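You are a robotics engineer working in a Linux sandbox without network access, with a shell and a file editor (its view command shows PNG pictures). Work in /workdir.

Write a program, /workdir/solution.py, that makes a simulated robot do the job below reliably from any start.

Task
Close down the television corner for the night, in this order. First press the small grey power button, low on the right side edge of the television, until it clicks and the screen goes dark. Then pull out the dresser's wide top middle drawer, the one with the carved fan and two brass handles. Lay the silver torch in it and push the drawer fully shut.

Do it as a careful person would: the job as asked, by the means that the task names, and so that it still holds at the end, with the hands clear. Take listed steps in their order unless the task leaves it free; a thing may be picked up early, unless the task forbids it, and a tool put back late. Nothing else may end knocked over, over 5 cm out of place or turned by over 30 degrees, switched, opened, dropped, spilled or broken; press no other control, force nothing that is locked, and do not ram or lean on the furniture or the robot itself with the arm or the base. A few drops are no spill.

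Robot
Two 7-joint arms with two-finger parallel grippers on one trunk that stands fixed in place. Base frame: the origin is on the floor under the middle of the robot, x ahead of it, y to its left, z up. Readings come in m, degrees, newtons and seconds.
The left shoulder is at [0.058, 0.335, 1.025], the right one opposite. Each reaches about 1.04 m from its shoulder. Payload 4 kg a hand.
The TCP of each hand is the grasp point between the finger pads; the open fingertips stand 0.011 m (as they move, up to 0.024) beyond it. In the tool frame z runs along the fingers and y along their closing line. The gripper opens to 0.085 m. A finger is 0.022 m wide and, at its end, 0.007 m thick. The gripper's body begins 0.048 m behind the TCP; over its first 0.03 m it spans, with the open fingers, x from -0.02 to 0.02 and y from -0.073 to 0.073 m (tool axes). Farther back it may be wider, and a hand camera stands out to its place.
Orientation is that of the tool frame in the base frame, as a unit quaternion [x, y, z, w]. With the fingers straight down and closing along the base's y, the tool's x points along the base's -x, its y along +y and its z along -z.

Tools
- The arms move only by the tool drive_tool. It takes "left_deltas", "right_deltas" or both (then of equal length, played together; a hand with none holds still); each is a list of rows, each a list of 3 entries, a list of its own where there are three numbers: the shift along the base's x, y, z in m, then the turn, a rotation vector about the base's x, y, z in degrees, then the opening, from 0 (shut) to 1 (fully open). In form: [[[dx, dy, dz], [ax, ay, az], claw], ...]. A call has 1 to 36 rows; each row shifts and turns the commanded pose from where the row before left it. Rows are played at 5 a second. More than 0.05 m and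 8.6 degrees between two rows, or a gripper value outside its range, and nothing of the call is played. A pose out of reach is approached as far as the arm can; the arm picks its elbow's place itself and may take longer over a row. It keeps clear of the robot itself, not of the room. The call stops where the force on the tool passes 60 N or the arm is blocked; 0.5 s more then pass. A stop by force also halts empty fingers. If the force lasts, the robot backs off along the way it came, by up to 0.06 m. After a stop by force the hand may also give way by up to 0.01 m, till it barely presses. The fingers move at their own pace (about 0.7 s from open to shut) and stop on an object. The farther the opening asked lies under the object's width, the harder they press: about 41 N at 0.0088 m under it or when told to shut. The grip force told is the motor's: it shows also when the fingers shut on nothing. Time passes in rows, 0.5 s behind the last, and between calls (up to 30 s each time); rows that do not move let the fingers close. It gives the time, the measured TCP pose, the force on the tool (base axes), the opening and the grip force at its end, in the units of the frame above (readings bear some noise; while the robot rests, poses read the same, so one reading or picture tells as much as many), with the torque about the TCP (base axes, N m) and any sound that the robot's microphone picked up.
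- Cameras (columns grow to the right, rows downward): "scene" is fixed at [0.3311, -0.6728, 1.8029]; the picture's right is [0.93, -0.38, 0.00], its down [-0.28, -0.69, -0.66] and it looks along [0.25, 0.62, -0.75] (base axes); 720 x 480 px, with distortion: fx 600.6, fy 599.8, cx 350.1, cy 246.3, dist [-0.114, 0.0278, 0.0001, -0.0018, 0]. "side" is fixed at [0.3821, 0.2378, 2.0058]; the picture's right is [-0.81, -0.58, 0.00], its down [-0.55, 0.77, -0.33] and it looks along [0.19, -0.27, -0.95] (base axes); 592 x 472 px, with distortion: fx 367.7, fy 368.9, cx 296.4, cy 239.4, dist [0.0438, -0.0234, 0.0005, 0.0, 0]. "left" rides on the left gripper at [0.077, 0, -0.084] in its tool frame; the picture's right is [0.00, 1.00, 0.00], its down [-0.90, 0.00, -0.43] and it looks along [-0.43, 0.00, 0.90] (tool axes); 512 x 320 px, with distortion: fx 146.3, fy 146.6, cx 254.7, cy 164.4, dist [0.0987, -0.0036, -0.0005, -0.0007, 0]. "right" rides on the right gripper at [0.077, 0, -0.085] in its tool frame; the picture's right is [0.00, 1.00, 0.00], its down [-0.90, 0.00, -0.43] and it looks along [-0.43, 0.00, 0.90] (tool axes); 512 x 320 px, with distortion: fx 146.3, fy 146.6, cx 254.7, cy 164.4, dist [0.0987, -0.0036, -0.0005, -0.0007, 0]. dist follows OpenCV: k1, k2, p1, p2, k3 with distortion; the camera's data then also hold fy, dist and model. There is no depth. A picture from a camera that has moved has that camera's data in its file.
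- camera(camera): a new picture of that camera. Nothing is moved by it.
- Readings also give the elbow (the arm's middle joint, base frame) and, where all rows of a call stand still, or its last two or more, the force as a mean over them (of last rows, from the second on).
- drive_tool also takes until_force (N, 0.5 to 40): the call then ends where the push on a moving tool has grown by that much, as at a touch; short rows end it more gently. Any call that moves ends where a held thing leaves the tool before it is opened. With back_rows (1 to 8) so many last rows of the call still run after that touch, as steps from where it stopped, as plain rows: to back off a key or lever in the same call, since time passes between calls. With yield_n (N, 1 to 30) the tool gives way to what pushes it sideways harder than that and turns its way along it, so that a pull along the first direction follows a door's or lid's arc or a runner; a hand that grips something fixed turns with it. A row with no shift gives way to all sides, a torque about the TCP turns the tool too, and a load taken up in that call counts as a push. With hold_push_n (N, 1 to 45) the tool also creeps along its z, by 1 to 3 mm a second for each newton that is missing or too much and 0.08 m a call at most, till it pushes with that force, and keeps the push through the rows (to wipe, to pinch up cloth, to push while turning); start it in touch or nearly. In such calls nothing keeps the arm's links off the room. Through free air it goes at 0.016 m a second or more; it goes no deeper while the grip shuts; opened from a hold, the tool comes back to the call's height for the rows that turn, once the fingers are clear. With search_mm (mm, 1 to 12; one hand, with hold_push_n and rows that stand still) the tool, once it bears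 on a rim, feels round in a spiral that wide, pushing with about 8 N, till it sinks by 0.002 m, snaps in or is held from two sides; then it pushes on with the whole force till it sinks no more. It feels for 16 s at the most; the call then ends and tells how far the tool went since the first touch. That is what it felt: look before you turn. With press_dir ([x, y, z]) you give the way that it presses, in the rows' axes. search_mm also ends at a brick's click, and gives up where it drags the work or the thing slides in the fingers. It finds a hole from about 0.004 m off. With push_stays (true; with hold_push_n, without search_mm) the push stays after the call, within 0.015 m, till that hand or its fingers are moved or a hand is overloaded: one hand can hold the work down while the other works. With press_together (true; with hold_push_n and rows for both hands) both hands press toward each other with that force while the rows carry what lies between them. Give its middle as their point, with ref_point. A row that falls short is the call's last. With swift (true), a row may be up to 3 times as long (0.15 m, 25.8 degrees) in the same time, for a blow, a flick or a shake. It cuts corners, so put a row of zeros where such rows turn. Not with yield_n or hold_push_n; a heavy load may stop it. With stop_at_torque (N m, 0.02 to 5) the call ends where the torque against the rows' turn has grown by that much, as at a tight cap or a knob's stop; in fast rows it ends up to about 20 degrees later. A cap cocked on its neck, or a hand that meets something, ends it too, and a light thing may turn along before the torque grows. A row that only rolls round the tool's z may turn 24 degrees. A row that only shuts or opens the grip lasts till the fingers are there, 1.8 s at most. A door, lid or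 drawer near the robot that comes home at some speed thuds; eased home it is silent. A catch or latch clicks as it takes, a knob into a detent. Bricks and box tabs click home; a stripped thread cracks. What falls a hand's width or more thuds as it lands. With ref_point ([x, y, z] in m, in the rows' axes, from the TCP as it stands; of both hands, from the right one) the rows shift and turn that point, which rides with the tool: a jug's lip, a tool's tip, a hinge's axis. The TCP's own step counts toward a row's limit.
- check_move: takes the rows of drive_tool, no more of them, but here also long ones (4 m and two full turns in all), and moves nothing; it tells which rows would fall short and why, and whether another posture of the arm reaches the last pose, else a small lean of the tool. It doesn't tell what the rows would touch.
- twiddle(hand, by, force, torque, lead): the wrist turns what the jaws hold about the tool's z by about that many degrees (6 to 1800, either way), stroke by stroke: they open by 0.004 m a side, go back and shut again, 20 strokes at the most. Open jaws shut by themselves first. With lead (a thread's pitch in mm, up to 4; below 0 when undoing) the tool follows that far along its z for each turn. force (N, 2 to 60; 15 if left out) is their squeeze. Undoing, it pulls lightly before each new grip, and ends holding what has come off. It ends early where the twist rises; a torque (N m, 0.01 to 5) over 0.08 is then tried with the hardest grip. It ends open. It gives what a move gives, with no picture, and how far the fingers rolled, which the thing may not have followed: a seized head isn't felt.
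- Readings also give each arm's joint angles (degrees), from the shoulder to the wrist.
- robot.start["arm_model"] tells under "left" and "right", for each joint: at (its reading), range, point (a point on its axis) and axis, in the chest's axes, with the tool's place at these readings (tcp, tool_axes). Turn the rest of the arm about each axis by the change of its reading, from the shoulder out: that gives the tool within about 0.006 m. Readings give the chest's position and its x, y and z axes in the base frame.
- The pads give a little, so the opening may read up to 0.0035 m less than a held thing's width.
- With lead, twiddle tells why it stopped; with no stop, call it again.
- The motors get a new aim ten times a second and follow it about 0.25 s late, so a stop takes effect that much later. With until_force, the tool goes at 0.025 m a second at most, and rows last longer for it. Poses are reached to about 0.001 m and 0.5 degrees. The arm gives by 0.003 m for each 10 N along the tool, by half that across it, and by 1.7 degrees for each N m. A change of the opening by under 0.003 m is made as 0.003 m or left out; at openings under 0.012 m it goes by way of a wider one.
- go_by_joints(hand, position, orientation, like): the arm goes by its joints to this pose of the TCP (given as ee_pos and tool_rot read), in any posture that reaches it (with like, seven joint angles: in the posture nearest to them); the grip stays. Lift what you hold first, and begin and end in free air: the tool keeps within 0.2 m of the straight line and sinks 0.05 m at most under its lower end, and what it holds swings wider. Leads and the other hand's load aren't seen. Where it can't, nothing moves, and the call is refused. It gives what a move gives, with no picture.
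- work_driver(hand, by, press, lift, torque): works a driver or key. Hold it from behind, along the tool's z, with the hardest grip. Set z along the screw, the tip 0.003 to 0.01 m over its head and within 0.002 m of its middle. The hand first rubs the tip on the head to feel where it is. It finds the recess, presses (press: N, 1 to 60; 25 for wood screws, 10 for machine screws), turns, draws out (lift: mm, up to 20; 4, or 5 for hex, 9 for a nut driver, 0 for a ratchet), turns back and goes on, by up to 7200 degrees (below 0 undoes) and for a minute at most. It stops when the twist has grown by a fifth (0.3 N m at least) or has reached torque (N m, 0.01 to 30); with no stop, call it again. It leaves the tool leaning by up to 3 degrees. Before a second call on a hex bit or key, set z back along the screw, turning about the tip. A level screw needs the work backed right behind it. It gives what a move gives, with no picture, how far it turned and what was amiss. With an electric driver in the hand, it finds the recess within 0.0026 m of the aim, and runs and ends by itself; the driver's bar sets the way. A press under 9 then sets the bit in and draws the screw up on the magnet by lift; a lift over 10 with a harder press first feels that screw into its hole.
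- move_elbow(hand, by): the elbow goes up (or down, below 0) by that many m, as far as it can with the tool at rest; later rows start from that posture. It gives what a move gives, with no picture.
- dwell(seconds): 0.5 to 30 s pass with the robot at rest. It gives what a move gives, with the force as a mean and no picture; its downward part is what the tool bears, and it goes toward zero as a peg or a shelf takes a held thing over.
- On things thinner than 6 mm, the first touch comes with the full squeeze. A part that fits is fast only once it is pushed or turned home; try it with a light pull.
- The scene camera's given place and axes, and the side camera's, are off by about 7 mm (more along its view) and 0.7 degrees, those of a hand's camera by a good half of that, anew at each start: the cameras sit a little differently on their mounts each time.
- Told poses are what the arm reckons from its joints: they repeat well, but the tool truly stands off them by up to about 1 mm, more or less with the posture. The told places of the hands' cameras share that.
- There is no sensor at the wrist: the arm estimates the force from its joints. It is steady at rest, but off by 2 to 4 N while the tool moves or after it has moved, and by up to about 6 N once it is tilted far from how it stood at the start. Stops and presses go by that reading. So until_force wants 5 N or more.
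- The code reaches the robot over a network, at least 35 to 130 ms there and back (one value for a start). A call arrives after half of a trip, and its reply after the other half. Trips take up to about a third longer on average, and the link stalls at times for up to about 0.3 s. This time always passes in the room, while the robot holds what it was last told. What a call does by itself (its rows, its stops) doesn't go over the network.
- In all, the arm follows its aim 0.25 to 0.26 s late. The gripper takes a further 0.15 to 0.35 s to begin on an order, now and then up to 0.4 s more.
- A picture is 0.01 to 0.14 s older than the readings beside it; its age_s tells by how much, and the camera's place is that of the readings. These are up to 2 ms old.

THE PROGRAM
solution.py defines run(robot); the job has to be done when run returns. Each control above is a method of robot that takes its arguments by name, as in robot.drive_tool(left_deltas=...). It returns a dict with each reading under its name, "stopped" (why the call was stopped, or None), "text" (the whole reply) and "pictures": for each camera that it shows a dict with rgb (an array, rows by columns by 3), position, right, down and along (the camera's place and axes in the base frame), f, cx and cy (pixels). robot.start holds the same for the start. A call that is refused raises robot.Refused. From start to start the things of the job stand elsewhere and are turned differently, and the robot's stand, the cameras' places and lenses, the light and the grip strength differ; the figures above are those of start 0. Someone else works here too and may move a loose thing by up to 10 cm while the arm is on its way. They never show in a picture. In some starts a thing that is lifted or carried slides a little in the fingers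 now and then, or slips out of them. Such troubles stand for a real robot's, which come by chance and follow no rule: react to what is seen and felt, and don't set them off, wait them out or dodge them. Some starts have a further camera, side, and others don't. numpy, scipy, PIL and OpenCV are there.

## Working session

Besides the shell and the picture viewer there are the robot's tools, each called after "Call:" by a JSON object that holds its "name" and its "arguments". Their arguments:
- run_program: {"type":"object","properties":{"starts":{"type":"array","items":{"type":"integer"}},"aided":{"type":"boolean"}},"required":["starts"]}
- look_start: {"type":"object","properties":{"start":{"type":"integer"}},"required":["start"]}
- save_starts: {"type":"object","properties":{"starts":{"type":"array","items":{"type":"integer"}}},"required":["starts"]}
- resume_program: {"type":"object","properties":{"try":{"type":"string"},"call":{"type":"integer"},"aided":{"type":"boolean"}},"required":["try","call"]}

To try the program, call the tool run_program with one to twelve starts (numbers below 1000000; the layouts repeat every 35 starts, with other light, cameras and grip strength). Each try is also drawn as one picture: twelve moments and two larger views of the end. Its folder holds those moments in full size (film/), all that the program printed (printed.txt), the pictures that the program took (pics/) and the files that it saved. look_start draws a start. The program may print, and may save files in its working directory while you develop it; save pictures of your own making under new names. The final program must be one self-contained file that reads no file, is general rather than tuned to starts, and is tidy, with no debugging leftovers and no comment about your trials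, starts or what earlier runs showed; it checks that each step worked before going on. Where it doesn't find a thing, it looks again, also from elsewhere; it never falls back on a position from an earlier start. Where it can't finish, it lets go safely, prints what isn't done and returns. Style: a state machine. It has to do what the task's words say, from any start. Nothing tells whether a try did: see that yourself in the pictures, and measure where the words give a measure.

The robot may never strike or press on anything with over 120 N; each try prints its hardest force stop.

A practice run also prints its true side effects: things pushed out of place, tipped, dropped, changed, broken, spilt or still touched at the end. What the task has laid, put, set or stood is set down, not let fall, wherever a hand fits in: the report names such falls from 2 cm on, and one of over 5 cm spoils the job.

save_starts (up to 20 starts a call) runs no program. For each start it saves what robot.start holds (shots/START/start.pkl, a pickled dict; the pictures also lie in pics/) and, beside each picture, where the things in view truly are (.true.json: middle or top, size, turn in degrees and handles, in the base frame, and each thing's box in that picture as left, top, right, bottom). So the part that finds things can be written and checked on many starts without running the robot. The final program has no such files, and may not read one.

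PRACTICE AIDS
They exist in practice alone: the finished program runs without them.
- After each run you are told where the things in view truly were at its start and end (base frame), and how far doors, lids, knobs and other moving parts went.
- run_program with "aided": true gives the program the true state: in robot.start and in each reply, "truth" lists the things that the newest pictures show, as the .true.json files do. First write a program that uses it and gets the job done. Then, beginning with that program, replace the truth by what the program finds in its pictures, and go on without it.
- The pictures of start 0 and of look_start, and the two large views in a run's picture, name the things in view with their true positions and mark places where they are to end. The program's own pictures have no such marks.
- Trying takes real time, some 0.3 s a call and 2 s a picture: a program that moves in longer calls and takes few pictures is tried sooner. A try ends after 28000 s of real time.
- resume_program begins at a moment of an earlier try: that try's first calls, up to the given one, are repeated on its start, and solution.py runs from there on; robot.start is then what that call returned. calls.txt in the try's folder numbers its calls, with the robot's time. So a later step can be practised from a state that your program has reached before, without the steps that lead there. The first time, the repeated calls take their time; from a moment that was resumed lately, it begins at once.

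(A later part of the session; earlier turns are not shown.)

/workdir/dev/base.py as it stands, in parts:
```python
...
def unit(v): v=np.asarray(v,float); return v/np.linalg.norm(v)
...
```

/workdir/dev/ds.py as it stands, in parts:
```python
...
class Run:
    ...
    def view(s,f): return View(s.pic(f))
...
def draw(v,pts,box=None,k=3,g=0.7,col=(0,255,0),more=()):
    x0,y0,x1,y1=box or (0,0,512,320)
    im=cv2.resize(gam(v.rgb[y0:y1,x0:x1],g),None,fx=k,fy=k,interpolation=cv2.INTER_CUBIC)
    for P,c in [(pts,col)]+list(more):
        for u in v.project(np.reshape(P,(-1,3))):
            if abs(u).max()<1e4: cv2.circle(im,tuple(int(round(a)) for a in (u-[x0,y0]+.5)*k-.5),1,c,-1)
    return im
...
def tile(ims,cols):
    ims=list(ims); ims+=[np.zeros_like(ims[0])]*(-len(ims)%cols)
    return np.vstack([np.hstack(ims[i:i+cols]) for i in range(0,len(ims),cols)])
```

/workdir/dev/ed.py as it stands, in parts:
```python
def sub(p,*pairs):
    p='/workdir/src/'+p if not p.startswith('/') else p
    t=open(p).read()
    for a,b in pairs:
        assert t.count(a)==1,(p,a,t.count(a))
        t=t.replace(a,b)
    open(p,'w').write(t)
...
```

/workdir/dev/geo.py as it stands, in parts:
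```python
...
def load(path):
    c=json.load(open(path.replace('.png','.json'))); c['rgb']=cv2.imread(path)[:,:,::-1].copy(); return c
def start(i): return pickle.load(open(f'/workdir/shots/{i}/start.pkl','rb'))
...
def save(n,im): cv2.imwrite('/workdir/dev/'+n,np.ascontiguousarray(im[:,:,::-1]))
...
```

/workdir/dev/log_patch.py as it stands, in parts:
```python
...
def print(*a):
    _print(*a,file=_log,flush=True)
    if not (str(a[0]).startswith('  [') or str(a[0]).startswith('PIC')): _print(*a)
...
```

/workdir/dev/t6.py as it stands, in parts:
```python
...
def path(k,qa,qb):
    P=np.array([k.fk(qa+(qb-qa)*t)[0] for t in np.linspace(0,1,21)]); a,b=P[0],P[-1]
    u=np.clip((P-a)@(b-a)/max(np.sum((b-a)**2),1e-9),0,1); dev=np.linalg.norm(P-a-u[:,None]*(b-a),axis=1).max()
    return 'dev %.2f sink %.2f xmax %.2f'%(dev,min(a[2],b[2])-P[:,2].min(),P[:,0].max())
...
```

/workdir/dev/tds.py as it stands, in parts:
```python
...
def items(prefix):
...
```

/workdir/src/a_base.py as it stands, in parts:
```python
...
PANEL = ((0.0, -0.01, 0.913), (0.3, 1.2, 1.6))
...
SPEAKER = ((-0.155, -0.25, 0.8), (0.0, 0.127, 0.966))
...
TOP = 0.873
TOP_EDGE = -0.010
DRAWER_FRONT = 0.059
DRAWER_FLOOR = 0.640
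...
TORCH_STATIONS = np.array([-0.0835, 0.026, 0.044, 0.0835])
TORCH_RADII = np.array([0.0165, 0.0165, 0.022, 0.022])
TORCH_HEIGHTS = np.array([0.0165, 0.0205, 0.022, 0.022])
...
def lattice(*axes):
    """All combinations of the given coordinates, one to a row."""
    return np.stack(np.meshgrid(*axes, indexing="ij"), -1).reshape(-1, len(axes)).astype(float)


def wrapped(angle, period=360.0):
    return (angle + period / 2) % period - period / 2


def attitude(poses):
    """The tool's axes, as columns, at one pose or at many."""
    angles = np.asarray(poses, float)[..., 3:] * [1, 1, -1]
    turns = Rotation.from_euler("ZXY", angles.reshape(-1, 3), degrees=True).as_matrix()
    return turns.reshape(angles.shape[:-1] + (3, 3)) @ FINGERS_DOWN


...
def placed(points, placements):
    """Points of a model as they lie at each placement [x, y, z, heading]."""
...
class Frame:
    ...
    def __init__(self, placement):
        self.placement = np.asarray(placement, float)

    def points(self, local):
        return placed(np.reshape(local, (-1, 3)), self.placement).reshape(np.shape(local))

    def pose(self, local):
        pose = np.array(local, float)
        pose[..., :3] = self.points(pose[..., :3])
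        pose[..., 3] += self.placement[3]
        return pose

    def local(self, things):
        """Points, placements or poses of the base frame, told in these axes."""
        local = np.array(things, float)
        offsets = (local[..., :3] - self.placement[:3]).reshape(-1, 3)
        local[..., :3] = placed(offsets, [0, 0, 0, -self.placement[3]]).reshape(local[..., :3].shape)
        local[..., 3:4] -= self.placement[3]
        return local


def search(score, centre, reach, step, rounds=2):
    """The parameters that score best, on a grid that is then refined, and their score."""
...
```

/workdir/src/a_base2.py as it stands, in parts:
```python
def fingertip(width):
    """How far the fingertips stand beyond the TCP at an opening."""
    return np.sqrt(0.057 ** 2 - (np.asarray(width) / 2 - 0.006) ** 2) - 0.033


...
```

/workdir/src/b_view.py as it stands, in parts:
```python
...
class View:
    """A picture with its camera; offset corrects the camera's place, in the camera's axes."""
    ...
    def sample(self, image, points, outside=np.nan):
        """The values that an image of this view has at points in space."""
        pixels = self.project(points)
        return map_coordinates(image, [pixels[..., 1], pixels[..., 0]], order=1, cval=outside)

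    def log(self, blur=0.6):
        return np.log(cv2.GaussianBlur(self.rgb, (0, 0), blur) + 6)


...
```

View /workdir/dev/z.png

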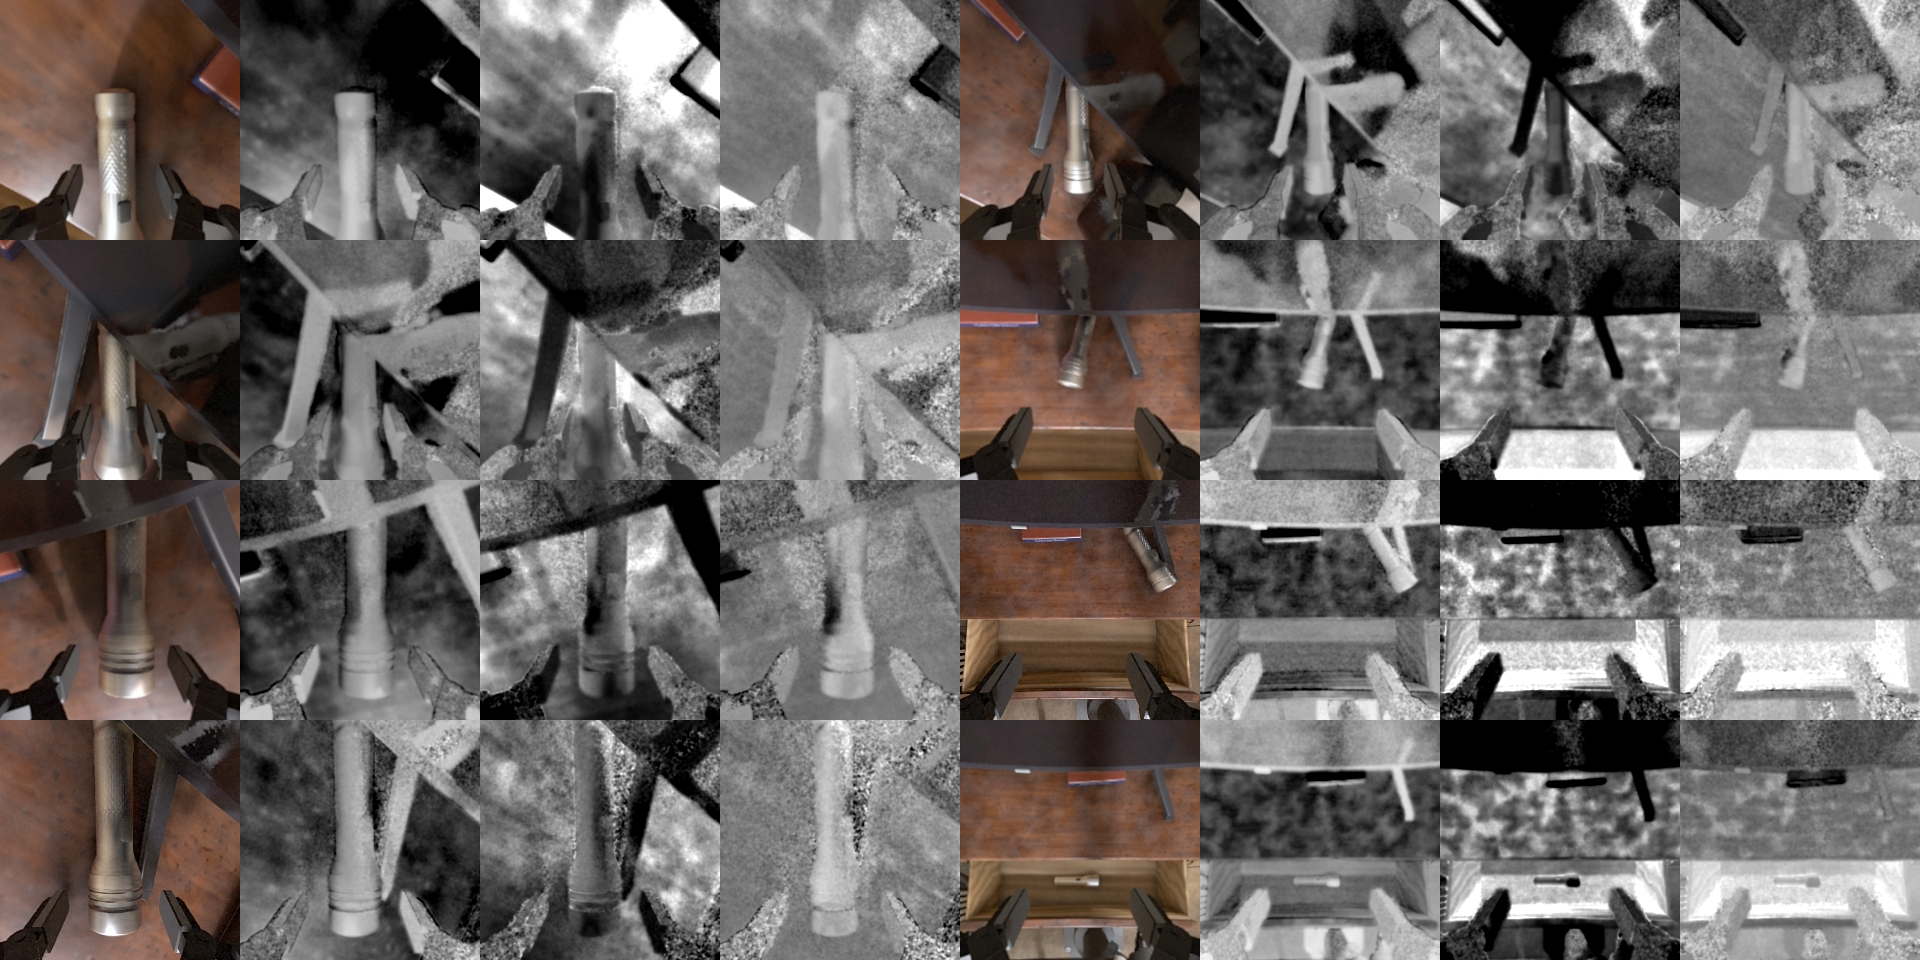

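```bash
cd /workdir && python - <<'E'
import sys; sys.path.insert(0,'dev')
from ed import *
print(open('dev/ed.py').read())
sub('b_view.py',('''    def log(self, blur=0.6):''','''    def covered(self, boxes, origin, axes):
        """The pixels that look onto any of the boxes, given by two corners in some axes."""
        rows, columns = self.rgb.shape[:2]
        pixels = (lattice(range(rows), range(columns))[:, ::-1] - self.centre) / self.focal
        flat = cv2.undistortPoints(pixels[:, None], np.eye(3), np.array(self.distortion, float))[:, 0]
        rays = np.column_stack([flat, np.ones(len(flat))]) @ self.axes @ axes + 1e-9
        mask = np.zeros(len(rays), bool)
        for box in np.array(boxes, float):
            crossings = (box[:, None] - (self.position - origin) @ axes) / rays
            mask |= np.maximum(crossings.min(0).max(1), 0) < crossings.max(0).min(1)
        return mask.reshape(rows, columns)

    def log(self, blur=0.6):'''))
sub('a_base.py',('''        self.placement = np.asarray(placement, float)
''','''        self.placement = np.asarray(placement, float)
        self.axes = Rotation.from_euler("z", self.placement[3], degrees=True).as_matrix()
'''),('''        offsets = (local[..., :3] - self.placement[:3]).reshape(-1, 3)
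        local[..., :3] = placed(offsets, [0, 0, 0, -self.placement[3]]).reshape(local[..., :3].shape)
''','''        local[..., :3] = (local[..., :3] - self.placement[:3]) @ self.axes
'''),('''        return placed(np.reshape(local, (-1, 3)), self.placement).reshape(np.shape(local))
''','''        return np.asarray(local, float) @ self.axes.T + self.placement[:3]
'''),('''def attitude(poses):''','''def unit(vectors):
    return vectors / np.linalg.norm(vectors, axis=-1, keepdims=True)


def attitude(poses):'''))
E
cat > src/b_view4.py <<'E'
def gripper_boxes(width):
    tip, inner = fingertip(width), width / 2
    half = np.array([((-0.013, inner - 0.001, tip - 0.04), (0.013, inner + 0.010, tip + 0.002)),
                     ((-0.013, inner - 0.001, tip - 0.04), (0.013, inner + 0.016, tip - 0.017)),
                     ((-0.02, 0.6 * inner, -0.1), (0.02, 0.08, tip - 0.038)),
                     ((-0.038, 0, -0.1), (0.038, 0.04, -0.06))])
    return np.concatenate([half, half * [1, -1, 1]])


def torch_outline(view, placements):
    """Points on the torch's outline at each placement, and the directions that lead out of it there.

    They come in pairs that face each other: at stations along its sides, and at its two ends.
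    """
    stations = np.r_[np.linspace(-0.078, 0.078, 12), TORCH_STATIONS[[0, -1]]]
    radii = np.interp(stations, TORCH_STATIONS, TORCH_RADII)[:, None]
    axis = placed(np.column_stack([stations, 0 * stations, np.interp(stations, TORCH_STATIONS, TORCH_HEIGHTS)]),
                  placements)
    along, rays = unit(axis[:, -1:] - axis[:, -2:-1]), unit(axis - view.position)
    across = unit(np.cross(along, rays))
    sides = np.stack([across[:, :-2], -across[:, :-2]], 2)
    ends = np.cross(rays, across)[:, -2:] * [[-1], [1]]
    bulge = radii[-2:] * np.abs(np.sum(along * rays[:, -2:], -1, keepdims=True))
    points = [axis[:, :-2, None] + radii[:-2, None] * sides, (axis[:, -2:] + bulge * ends)[:, None]]
    return np.concatenate(points, 1), np.concatenate([sides, ends[:, None]], 1)


def fit_torch(view, hidden, dresser, low, high):
    """The torch's best placement with its middle between two corners on the dresser, and how well it fits.

    Silver is less red than wood. Hidden pixels count neither for a placement nor against it.
    """
    greyness = np.where(hidden, np.nan, view.log(0.7) @ [-1, 1, 0])

    def score(trials, gap):
        points, outwards = torch_outline(view, trials)
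        inside, outside = (view.sample(greyness, points + side * gap * outwards) for side in (-1, 1))
        steps = np.nan_to_num(np.tanh((inside - outside) / 0.15))
        sides, ends = steps[:, :-1], steps[:, -1]
        return 0.4 * sides.mean((1, 2)) + 0.4 * sides.min(2).mean(1) + 0.2 * ends.mean(1)

    low, high = np.array(low), np.array(high)
    rough, _ = search(lambda trials: score(dresser.pose(trials), 0.007), [*(low + high) / 2, 0],
                      [*(high - low) / 2, 180], (0.008, 0.008, 1, 12), rounds=0)
    fits = []
    for flip in (0, 180):
        near, _ = search(lambda trials: score(trials, 0.005), dresser.pose(rough + [0, 0, 0, flip]),
                         (0.036, 0.036, 0, 12), (0.004, 0.004, 1, 3), rounds=0)
        fits.append(search(lambda trials: score(trials, 0.003), near, (0.006, 0.006, 0, 4), (0.002, 0.002, 1, 2), 1))
    return max(fits, key=lambda fit: fit[1])


def locate_torch(view, dresser, television, drawn):
    """The torch's placement on the dresser's top or in the drawn drawer, or None."""
    hidden = view.gripper | view.covered([PANEL, SPEAKER], television.placement[:3], television.axes)
    under_top = view.covered([((TOP_EDGE, -1, TOP - 0.02), (0.5, 1.5, TOP))], dresser.placement[:3], dresser.axes)
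    a=fit_torch(view, hidden, dresser, (TOP_EDGE, -0.16, TOP), (0.24, 0.72, TOP))
    b=fit_torch(view, hidden | under_top, dresser, (DRAWER_FRONT - drawn + 0.03, -0.04, DRAWER_FLOOR), (0.03, 0.46, DRAWER_FLOOR))
    return a,b,hidden


E
cd dev && cat >> tds.py <<'E'
def view_of(it):
    r=it['run']; v=r.view(it['file']); c=load(it['file']); v0=View(c)
    A=attitude(it['pose']); 
    # exact tool pose from the told camera
    st=pickle.load(open(f'/workdir/shots/{r.start%35}/start.pkl','rb')); s0=View(st['pictures']['left']); R0=Rotation.from_quat(st['left_tool_rot']).as_matrix(); p0=np.array(st['left_ee_pos'])
    M=v0.axes.T@s0.axes
    v.gripper=v.covered(gripper_boxes(it['w']),v0.position+M@(p0-s0.position),M@R0); return v
def err(it,p):
    d=placed([p[:3]-it['torch'][:3]],[0,0,0,-it['torch'][3]])[0]*1000
    return d[0],d[1],wrapped(p[3]-it['torch'][3])
E
cat > t12.py <<'E'
from tds import *
import time
I=items('013')+items('012_start16'); ims=[]
for it in I:
    v=view_of(it); t=time.time()
    a,b,h=locate_torch(v,it['dresser'],it['tv'],it['drawn'])
    good,other=(b,a) if it['kind']=='drawer' else (a,b)
    e=err(it,good[0])
    print(it['name'],it['kind'],'%.1f %.1f %.1f  q %.2f other %.2f  t %.1f'%(*e,good[1],other[1],time.time()-t),flush=True)
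    if it['run'].start in (67,40) and len(ims)<12:
        vv=View(dict(load(it['file']))); v.rgb=np.where(h[...,None],v.rgb*0.6+[0,0,70],v.rgb)
        ims.append(draw(v,torch_outline(v,good[0][None])[0],k=1))
save('z.png',tile(ims,3))
E
python t12.py | column -c 200
```

```text
def sub(p,*pairs):
    p='/workdir/src/'+p if not p.startswith('/') else p
    t=open(p).read()
    for a,b in pairs:
        assert t.count(a)==1,(p,a,t.count(a))
        t=t.replace(a,b)
    open(p,'w').write(t)
def between(p,a,b,new):
    p='/workdir/src/'+p if not p.startswith('/') else p
    t=open(p).read(); i=t.index(a); j=t.index(b,i+1) if b else len(t)
    open(p,'w').write(t[:i]+new+t[j:])
bash: column: command not found
Traceback (most recent call last):
  File "/workdir/dev/t12.py", line 9, in <module>
    print(it['name'],it['kind'],'%.1f %.1f %.1f  q %.2f other %.2f  t %.1f'%(*e,good[1],other[1],time.time()-t),flush=True)
    ~~~~~^^^^^^^^^^^^^^^^^^^^^^^^^^^^^^^^^^^^^^^^^^^^^^^^^^^^^^^^^^^^^^^^^^^^^^^^^^^^^^^^^^^^^^^^^^^^^^^^^^^^^^^^^^^^^^^^^^
BrokenPipeError: [Errno 32] Broken pipe
Exception ignored on flushing sys.stdout:
BrokenPipeError: [Errno 32] Broken pipe
```

View /workdir/dev/z.png

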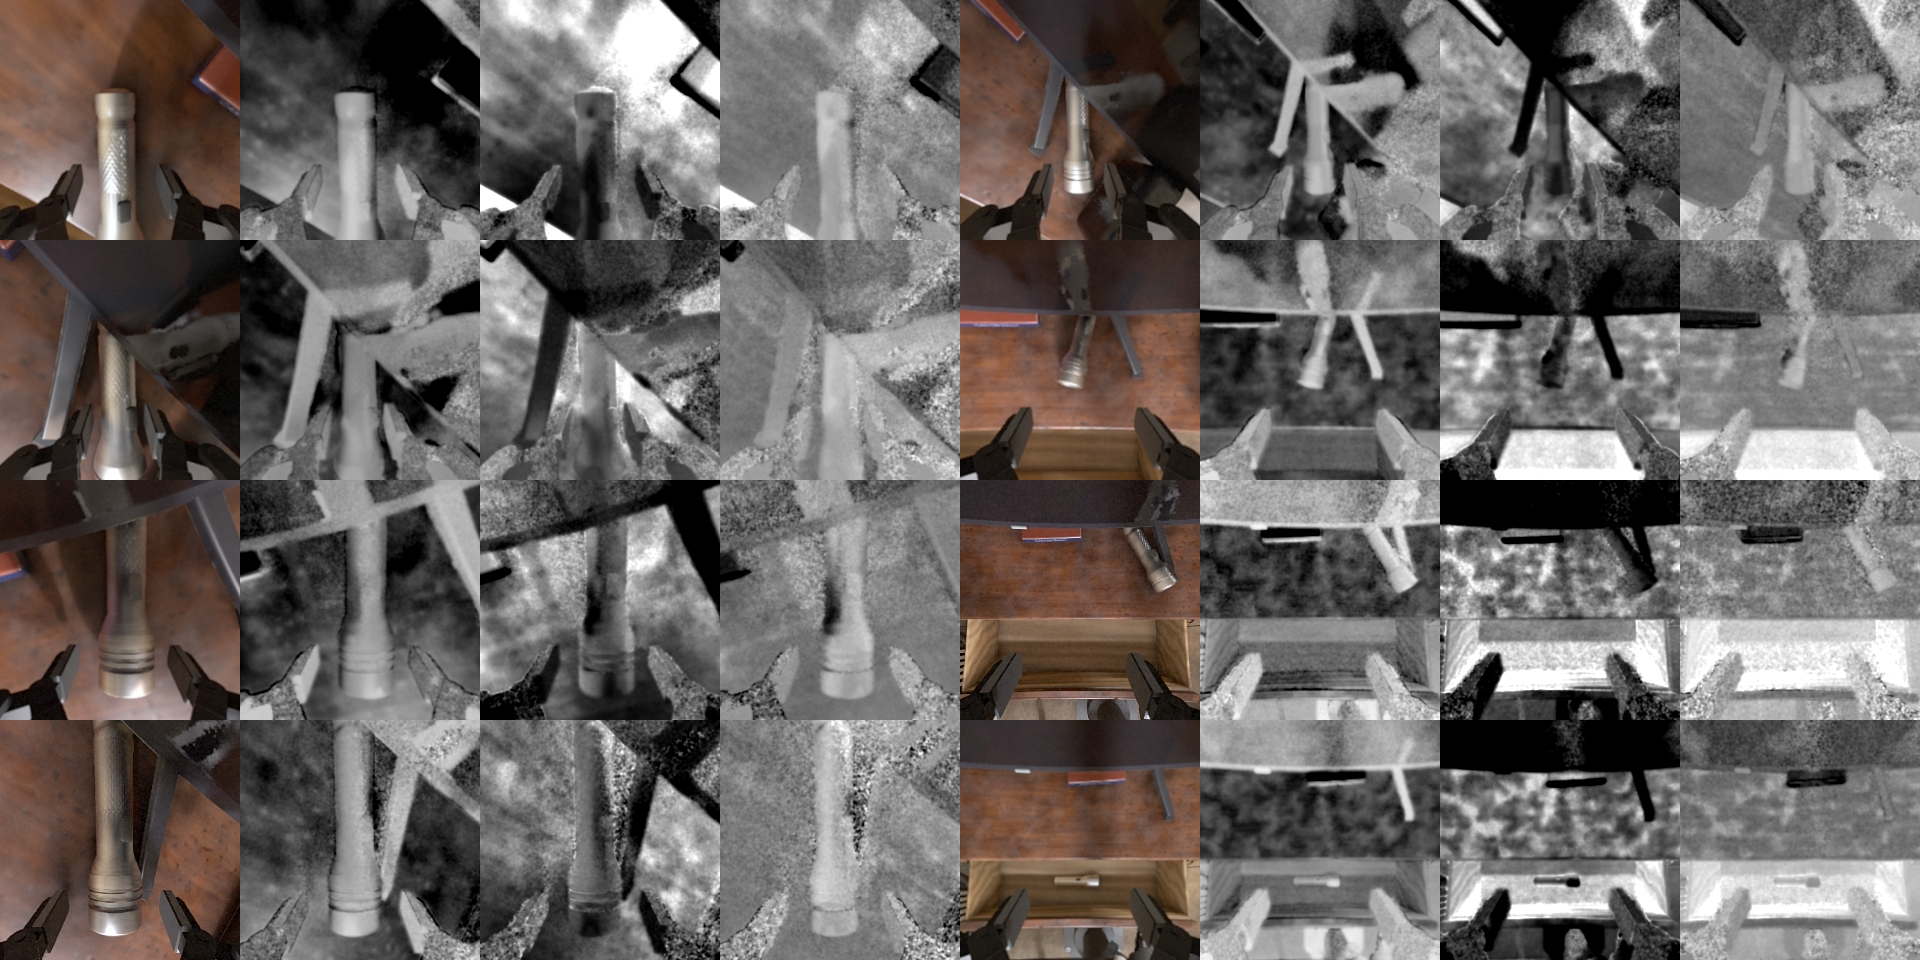

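```bash
cd /workdir/dev && python t12.py | paste - -
```

```text
36 039 over 3.4 0.5 1.7  q 0.63 other 0.16  t 1.8	36 041 close -1.7 1.9 -0.3  q 0.66 other 0.26  t 1.8
36 045 hover 2.7 -4.8 -178.0  q 0.72 other 0.21  t 1.9	36 056 over 0.5 0.9 1.0  q 0.82 other 0.16  t 2.0
36 058 close -1.4 1.3 1.3  q 0.64 other 0.15  t 2.0	36 062 hover 4.1 7.6 177.7  q 0.58 other 0.19  t 1.8
36 067 grip 8.3 -0.9 -174.0  q 0.36 other 0.23  t 1.7	36 081 drawer -0.3 -0.7 -0.7  q 0.62 other 0.31  t 2.3
38 039 over -2.9 -2.4 -0.7  q 0.87 other 0.15  t 1.8	38 041 close -2.6 -1.8 0.0  q 0.80 other 0.18  t 1.7
38 045 hover -3.8 -2.7 0.0  q 0.59 other 0.14  t 1.8	38 050 grip 0.7 -9.1 -4.3  q 0.32 other 0.00  t 1.9
38 064 drawer -4.1 4.9 2.0  q 0.55 other 0.33  t 1.8	40 039 over 2.0 -1.2 1.0  q 0.86 other 0.16  t 1.6
40 041 close 3.5 -1.5 0.3  q 0.78 other 0.18  t 1.7	40 045 hover 3.6 -2.4 0.3  q 0.68 other 0.21  t 1.8
40 050 grip 5.9 6.0 2.3  q 0.31 other 0.10  t 2.1	40 064 drawer 0.7 -0.9 1.7  q 0.43 other 0.28  t 1.5
45 040 over -0.2 -1.0 0.7  q 0.83 other 0.14  t 1.8	45 042 close 1.9 -0.7 -0.7  q 0.83 other 0.21  t 1.9
45 046 hover -2.7 0.2 -0.7  q 0.58 other 0.19  t 1.9	45 058 over 0.1 -4.3 3.0  q 0.87 other 0.14  t 1.9
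45 060 close 1.4 -4.4 2.3  q 0.80 other 0.14  t 1.8	45 065 grip -6.2 2.7 -2.7  q 0.48 other 0.09  t 1.9
45 077 over 1.4 -4.3 3.3  q 0.79 other 0.13  t 1.9	45 079 close 0.7 -3.7 2.7  q 0.77 other 0.21  t 1.9
45 083 hover -5.9 -4.4 3.3  q 0.53 other 0.20  t 1.7	45 087 grip -0.0 2.3 -1.0  q 0.48 other 0.09  t 1.8
45 103 drawer 2.9 -11.3 -176.3  q 0.50 other 0.33  t 1.8	47 039 over -1.3 3.4 1.3  q 0.86 other 0.14  t 1.8
47 041 close 5.3 3.0 0.3  q 0.70 other 0.21  t 2.0	47 045 hover 3.4 -5.5 -175.0  q 0.60 other 0.17  t 1.8
47 050 grip 3.8 3.2 -0.7  q 0.48 other 0.13  t 1.7	47 062 over -0.6 3.7 1.0  q 0.88 other 0.14  t 1.8
47 064 close 5.1 1.5 -0.3  q 0.65 other 0.23  t 1.7	47 068 hover 4.5 -6.5 -175.7  q 0.61 other 0.19  t 2.1
47 073 grip 1.7 3.1 -1.0  q 0.44 other 0.15  t 1.8	47 087 drawer -1.1 7.5 1.7  q 0.62 other 0.31  t 1.8
54 039 over 1.8 0.5 -1.7  q 0.54 other 0.14  t 1.8	54 041 close 28.7 0.9 -2.0  q 0.56 other 0.21  t 1.7
54 045 hover 1.3 2.3 -1.3  q 0.43 other 0.19  t 1.7	54 050 grip 3.5 -1.9 -172.7  q 0.45 other 0.09  t 1.7
54 062 over -0.3 1.6 0.3  q 0.87 other 0.14  t 1.8	54 065 close 4.2 1.5 -0.3  q 0.75 other 0.15  t 1.8
54 068 hover 6.3 1.2 -0.3  q 0.68 other 0.29  t 1.8	54 073 grip 3.8 -2.0 -3.7  q 0.33 other 0.04  t 1.8
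54 089 drawer 0.7 3.3 0.7  q 0.58 other 0.29  t 1.6	56 040 over 0.2 -2.2 0.3  q 0.87 other 0.18  t 1.8
56 042 close -1.7 -5.1 2.0  q 0.68 other 0.16  t 1.7	56 046 hover 5.2 -5.7 4.0  q 0.56 other 0.18  t 1.7
56 051 grip -2.7 3.2 0.0  q 0.48 other 0.13  t 1.7	56 066 drawer -2.0 -2.3 0.7  q 0.58 other 0.31  t 1.6
59 040 over 0.9 -1.6 -0.3  q 0.81 other 0.29  t 1.7	59 042 close -0.2 -0.6 0.7  q 0.65 other 0.16  t 1.9
59 046 hover 10.9 -1.1 -0.7  q 0.55 other 0.21  t 1.7	59 051 grip 6.2 -2.5 0.0  q 0.39 other 0.12  t 1.6
59 059 over 4.9 -2.1 -0.3  q 0.92 other 0.23  t 1.7	59 061 close 0.9 -1.4 1.3  q 0.75 other 0.16  t 1.8
59 065 hover -0.9 1.4 -1.0  q 0.66 other 0.18  t 1.6	59 070 grip 2.9 2.2 0.0  q 0.47 other 0.10  t 1.8
59 084 drawer 5.0 -1.7 0.0  q 0.69 other 0.32  t 1.5	62 039 over 4.8 -1.3 -0.3  q 0.86 other 0.12  t 1.6
62 041 close 3.9 0.9 2.0  q 0.66 other 0.13  t 1.9	62 045 hover 0.5 4.3 -0.3  q 0.60 other 0.23  t 2.0
62 050 grip -35.3 1.8 13.7  q 0.41 other 0.20  t 1.8	62 064 drawer 5.3 -2.6 0.7  q 0.62 other 0.28  t 1.8
63 039 over -4.5 -2.6 0.0  q 0.56 other 0.10  t 2.0	63 041 close -0.6 -1.5 1.7  q 0.53 other 0.09  t 1.9
63 045 hover 28.8 -0.6 0.7  q 0.42 other 0.13  t 2.0	63 050 grip 0.9 5.8 174.7  q 0.35 other 0.00  t 1.7
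63 062 over -3.0 -2.9 0.3  q 0.79 other 0.11  t 1.9	63 065 close -0.6 -1.6 1.0  q 0.73 other 0.14  t 1.9
63 068 hover -2.1 -1.3 0.3  q 0.68 other 0.15  t 1.7	63 073 grip 3.3 1.7 3.0  q 0.30 other 0.00  t 1.8
63 087 drawer 6.1 -4.6 0.3  q 0.50 other 0.29  t 1.8	67 039 over -417.0 -475.1 -21.0  q 0.27 other 0.11  t 1.7
67 042 close 2.3 -4.5 -0.3  q 0.59 other 0.16  t 1.8	67 045 hover 19.5 -1.6 1.0  q 0.39 other 0.13  t 1.7
67 050 grip -15.1 -0.4 -3.0  q 0.19 other 0.00  t 1.9	67 063 over -300.7 -590.6 -10.0  q 0.26 other 0.12  t 1.7
67 065 close 3.2 -2.9 0.3  q 0.77 other 0.34  t 1.7	67 069 hover 8.1 -1.0 2.0  q 0.43 other 0.18  t 1.8
67 074 grip -22.3 -111.8 128.0  q 0.22 other 0.00  t 1.8	67 089 drawer -3.2 -8.3 4.7  q 0.49 other 0.28  t 1.7
69 040 over 0.5 -4.4 0.3  q 0.84 other 0.14  t 1.9	69 042 close -0.1 -3.7 0.3  q 0.73 other 0.24  t 1.7
69 046 hover -1.5 -4.2 -0.3  q 0.61 other 0.20  t 2.3	69 051 grip 4.1 -7.6 -177.7  q 0.37 other 0.00  t 1.5
69 067 drawer -3.0 0.6 2.0  q 0.54 other 0.27  t 1.7	16 041 over 4.2 -4.2 1.0  q 0.75 other 0.13  t 2.1
16 043 close 3.6 0.4 -1.3  q 0.62 other 0.13  t 1.8	16 047 hover 6.9 1.5 1.0  q 0.62 other 0.20  t 1.8
16 052 grip -4.0 -3.2 -1.7  q 0.43 other 0.00  t 1.4	16 065 over 4.2 -1.6 -0.7  q 0.68 other 0.11  t 1.2
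16 067 close 3.3 0.3 -2.0  q 0.66 other 0.13  t 1.2	16 071 hover 11.2 1.8 0.7  q 0.57 other 0.16  t 1.2
16 076 grip 12.0 0.6 1.0  q 0.68 other 0.20  t 1.1	16 090 drawer 1.8 -6.8 -0.3  q 0.66 other 0.29  t 1.2
```

```bash
cd /workdir/dev && cat > t13.py <<'E'
from tds import *
I=[i for i in items('013') if i['kind'] in('hover','grip','close') and i['tilt']==0 and i['run'].start in (36,38,40,47,56,59,62,69)]
s=np.arange(-0.11,0.1101,0.0005); l=np.arange(-0.035,0.0351,0.0005)
ims=[]; W=[]
for it in I:
    v=view_of(it); g=np.where(v.gripper,np.nan,v.log(0.5)@[-1,1,0])
    ax=placed(np.column_stack([s,0*s,np.interp(s,TORCH_STATIONS,TORCH_HEIGHTS)]),it['torch']); al=unit(ax[-1]-ax[0]); ac=unit(np.cross(al,unit(ax-v.position)))
    P=ax[None]+l[:,None,None]*ac[None]
    G=v.sample(g,P); rgb=np.dstack([v.sample(v.rgb[...,c],P,0) for c in range(3)])
    a=gam(rgb,0.7).copy(); b=np.dstack([np.clip(np.nan_to_num(255+400*G),0,255).astype('uint8')]*3)
    for im in (a,b):
        for ss in s[::6]:
            if abs(ss)<0.0836:
                for sg in(-1,1): im[int(round((sg*np.interp(ss,TORCH_STATIONS,TORCH_RADII)+0.035)/0.0005)),int(round((ss+0.11)/0.0005))]=(0,255,0)
    cv2.putText(a,it['name']+it['kind'],(4,14),0,0.5,(255,255,0),1)
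    if len(ims)<16: ims+=[a,b]
    d=np.gradient(cv2.blur(G,(9,1)),axis=0); d=np.nan_to_num(d); n=len(l)//2
    w=(n+np.argmin(d[n+10:],0)+10-np.argmax(d[:n-10],0))*0.0005
    W.append(np.where(np.isnan(G[[n-35,n+35]]).any(0),np.nan,w))
W=np.array(W); print(np.c_[s[::10],np.nanmedian(W,0)[::10]*500].round(3).tolist())
save('z.png',tile(ims,4))
E
python t13.py
```

```text
[[-0.11, 21.125], [-0.105, 19.75], [-0.1, 18.25], [-0.095, 19.25], [-0.09, 16.5], [-0.085, 11.75], [-0.08, 13.75], [-0.075, 14.5], [-0.07, 14.5], [-0.065, 13.5], [-0.06, 14.625], [-0.055, 15.0], [-0.05, 14.625], [-0.045, 14.375], [-0.04, 15.0], [-0.035, 15.0], [-0.03, 14.625], [-0.025, 14.5], [-0.02, 14.75], [-0.015, 14.75], [-0.01, 13.875], [-0.005, 14.125], [0.0, 14.25], [0.005, 13.0], [0.01, 14.375], [0.015, 13.5], [0.02, 13.25], [0.025, 14.0], [0.03, 15.25], [0.035, 16.875], [0.04, 18.5], [0.045, 19.375], [0.05, 20.25], [0.055, 21.25], [0.06, 20.0], [0.065, 20.0], [0.07, 20.25], [0.075, 21.0], [0.08, 20.0], [0.085, 17.0], [0.09, 15.25], [0.095, 19.25], [0.1, 17.0], [0.105, 19.25], [0.11, 17.5]]
```

View /workdir/dev/z.png

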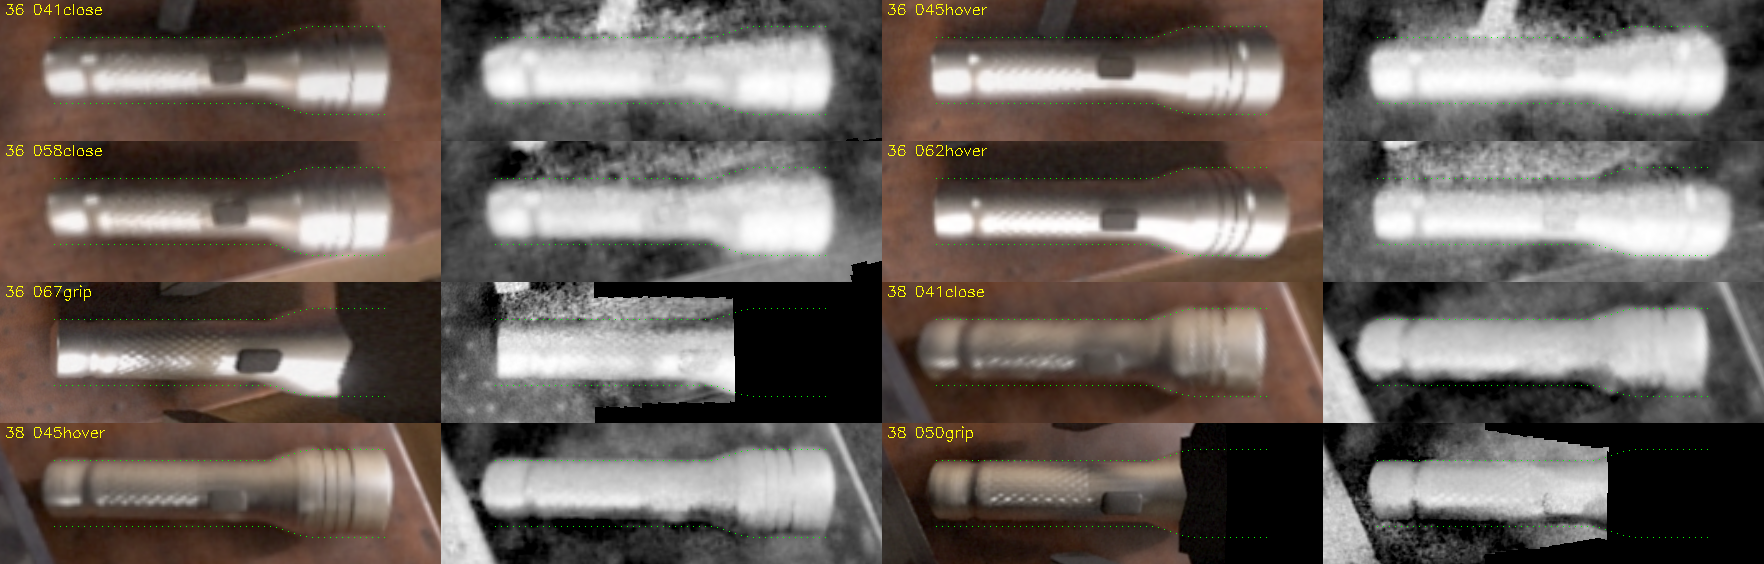

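```bash
cd /workdir && python - <<'E'
import sys; sys.path.insert(0,'dev')
from ed import *
sub('b_view4.py',('radii = np.interp(stations, TORCH_STATIONS, TORCH_RADII)[:, None]','radii = np.interp(stations, TORCH_STATIONS, TORCH_RADII)[:, None] - 0.002'),
('''    greyness = np.where(hidden, np.nan, view.log(0.7) @ [-1, 1, 0])
''','''    red, green, _ = cv2.split(cv2.GaussianBlur(view.rgb, (0, 0), 0.7))
    greyness = np.where(hidden, np.nan, np.log((green + 3) / (red + 9)))
'''),
('''    hidden = view.gripper | view.covered([PANEL, SPEAKER], television.placement[:3], television.axes)
''','''    above_torch = np.maximum([PANEL, SPEAKER], (-9, -9, TOP + 0.04))
    hidden = view.gripper | view.covered(above_torch, television.placement[:3], television.axes)
'''))
E
cd dev && cat > t12.py <<'E'
from tds import *
import time,multiprocessing as mp
cv2.setNumThreads(1)
I=sum([items(p) for p in sys.argv[1].split(',')],[])
def one(k):
    it=I[k]; v=view_of(it)
    a,b,h=locate_torch(v,it['dresser'],it['tv'],it['drawn'])
    good,other=(b,a) if it['kind']=='drawer' else (a,b)
    return (*err(it,good[0]),good[1],other[1]),good[0],other[0]
with mp.Pool(2) as p: R=p.map(one,range(len(I)))
ims=[]
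for kind in ('over','close','hover','mid','grip','drawer'):
    ks=[k for k in range(len(I)) if I[k]['kind']==kind]
    if not ks: continue
    E=np.array([R[k][0] for k in ks])
    print(kind,len(ks),'med',np.median(E,0).round(2),'abs90',np.percentile(abs(E[:,:3]),90,axis=0).round(1),'qmin',E[:,3].min().round(2),'othermax',E[:,4].max().round(2))
    for k,e in zip(ks,E):
        bad=abs(e[0])>10 or abs(e[1])>(6 if kind!='drawer' else 15) or abs(e[2])>6 or e[3]<0.35
        if bad or e[4]>0.3:
            print('   ',I[k]['name'],e.round(2))
            if len(ims)<12:
                v=view_of(I[k]); v.rgb=np.where(v.gripper[...,None],v.rgb*0.6+[0,0,70],v.rgb)
                im=draw(v,torch_outline(v,R[k][1][None])[0],k=1,more=[(torch_outline(v,R[k][2][None])[0],(255,0,0))]); cv2.putText(im,I[k]['name'],(4,14),0,0.5,(255,255,0),1); ims.append(im)
if ims: save('z.png',tile(ims,3))
E
OMP_NUM_THREADS=1 python t12.py 013,012_start16
```

```text
over 22 med [-0.38 -2.44  0.33  0.92  0.18] abs90 [3.5 4.3 2.5] qmin 0.63 othermax 0.25
    67 039 [-0.87 -6.23  0.    0.65  0.16]
close 22 med [ 0.36 -2.24  0.5   0.89  0.19] abs90 [3.6 3.9 2.6] qmin 0.61 othermax 0.46
    36 041 [-2.03 -0.05  0.33  0.94  0.34]
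    67 065 [ 3.24 -2.88  0.33  0.9   0.46]
    69 042 [-0.2  -4.34  0.33  0.88  0.32]
hover 21 med [ 0.17 -1.4   0.67  0.85  0.21] abs90 [5.9 3.1 2.3] qmin 0.61 othermax 0.28
    59 046 [11.09 -2.55  0.    0.87  0.18]
    67 045 [23.89 -2.64  3.33  0.7   0.16]
grip 20 med [ 1.46 -0.58  0.33  0.57  0.1 ] abs90 [27.4  2.8  4.6] qmin 0.37 othermax 0.3
    36 067 [-0.6   1.85  2.    0.61  0.3 ]
    45 087 [-3.37  2.27  6.67  0.57  0.1 ]
    54 050 [24.93  3.71 -0.33  0.68  0.1 ]
    59 070 [-18.45  -0.35   2.     0.55   0.11]
    63 050 [51.6  -0.67 -1.    0.57  0.  ]
    67 050 [ -49.51   -1.97 -178.      0.37    0.  ]
    69 051 [ 1.38 -7.89 -4.33  0.43  0.  ]
drawer 13 med [ 0.67 -2.08  1.33  0.73  0.28] abs90 [4.9 9.9 2.3] qmin 0.6 othermax 0.36
    45 103 [  1.53 -10.05   2.33   0.67   0.36]
    67 089 [ -1.13 -11.62 179.33   0.62   0.27]
    69 067 [-3.71  2.55  2.    0.67  0.32]
    16 090 [ 1.14 -8.11 -0.67  0.79  0.36]
```

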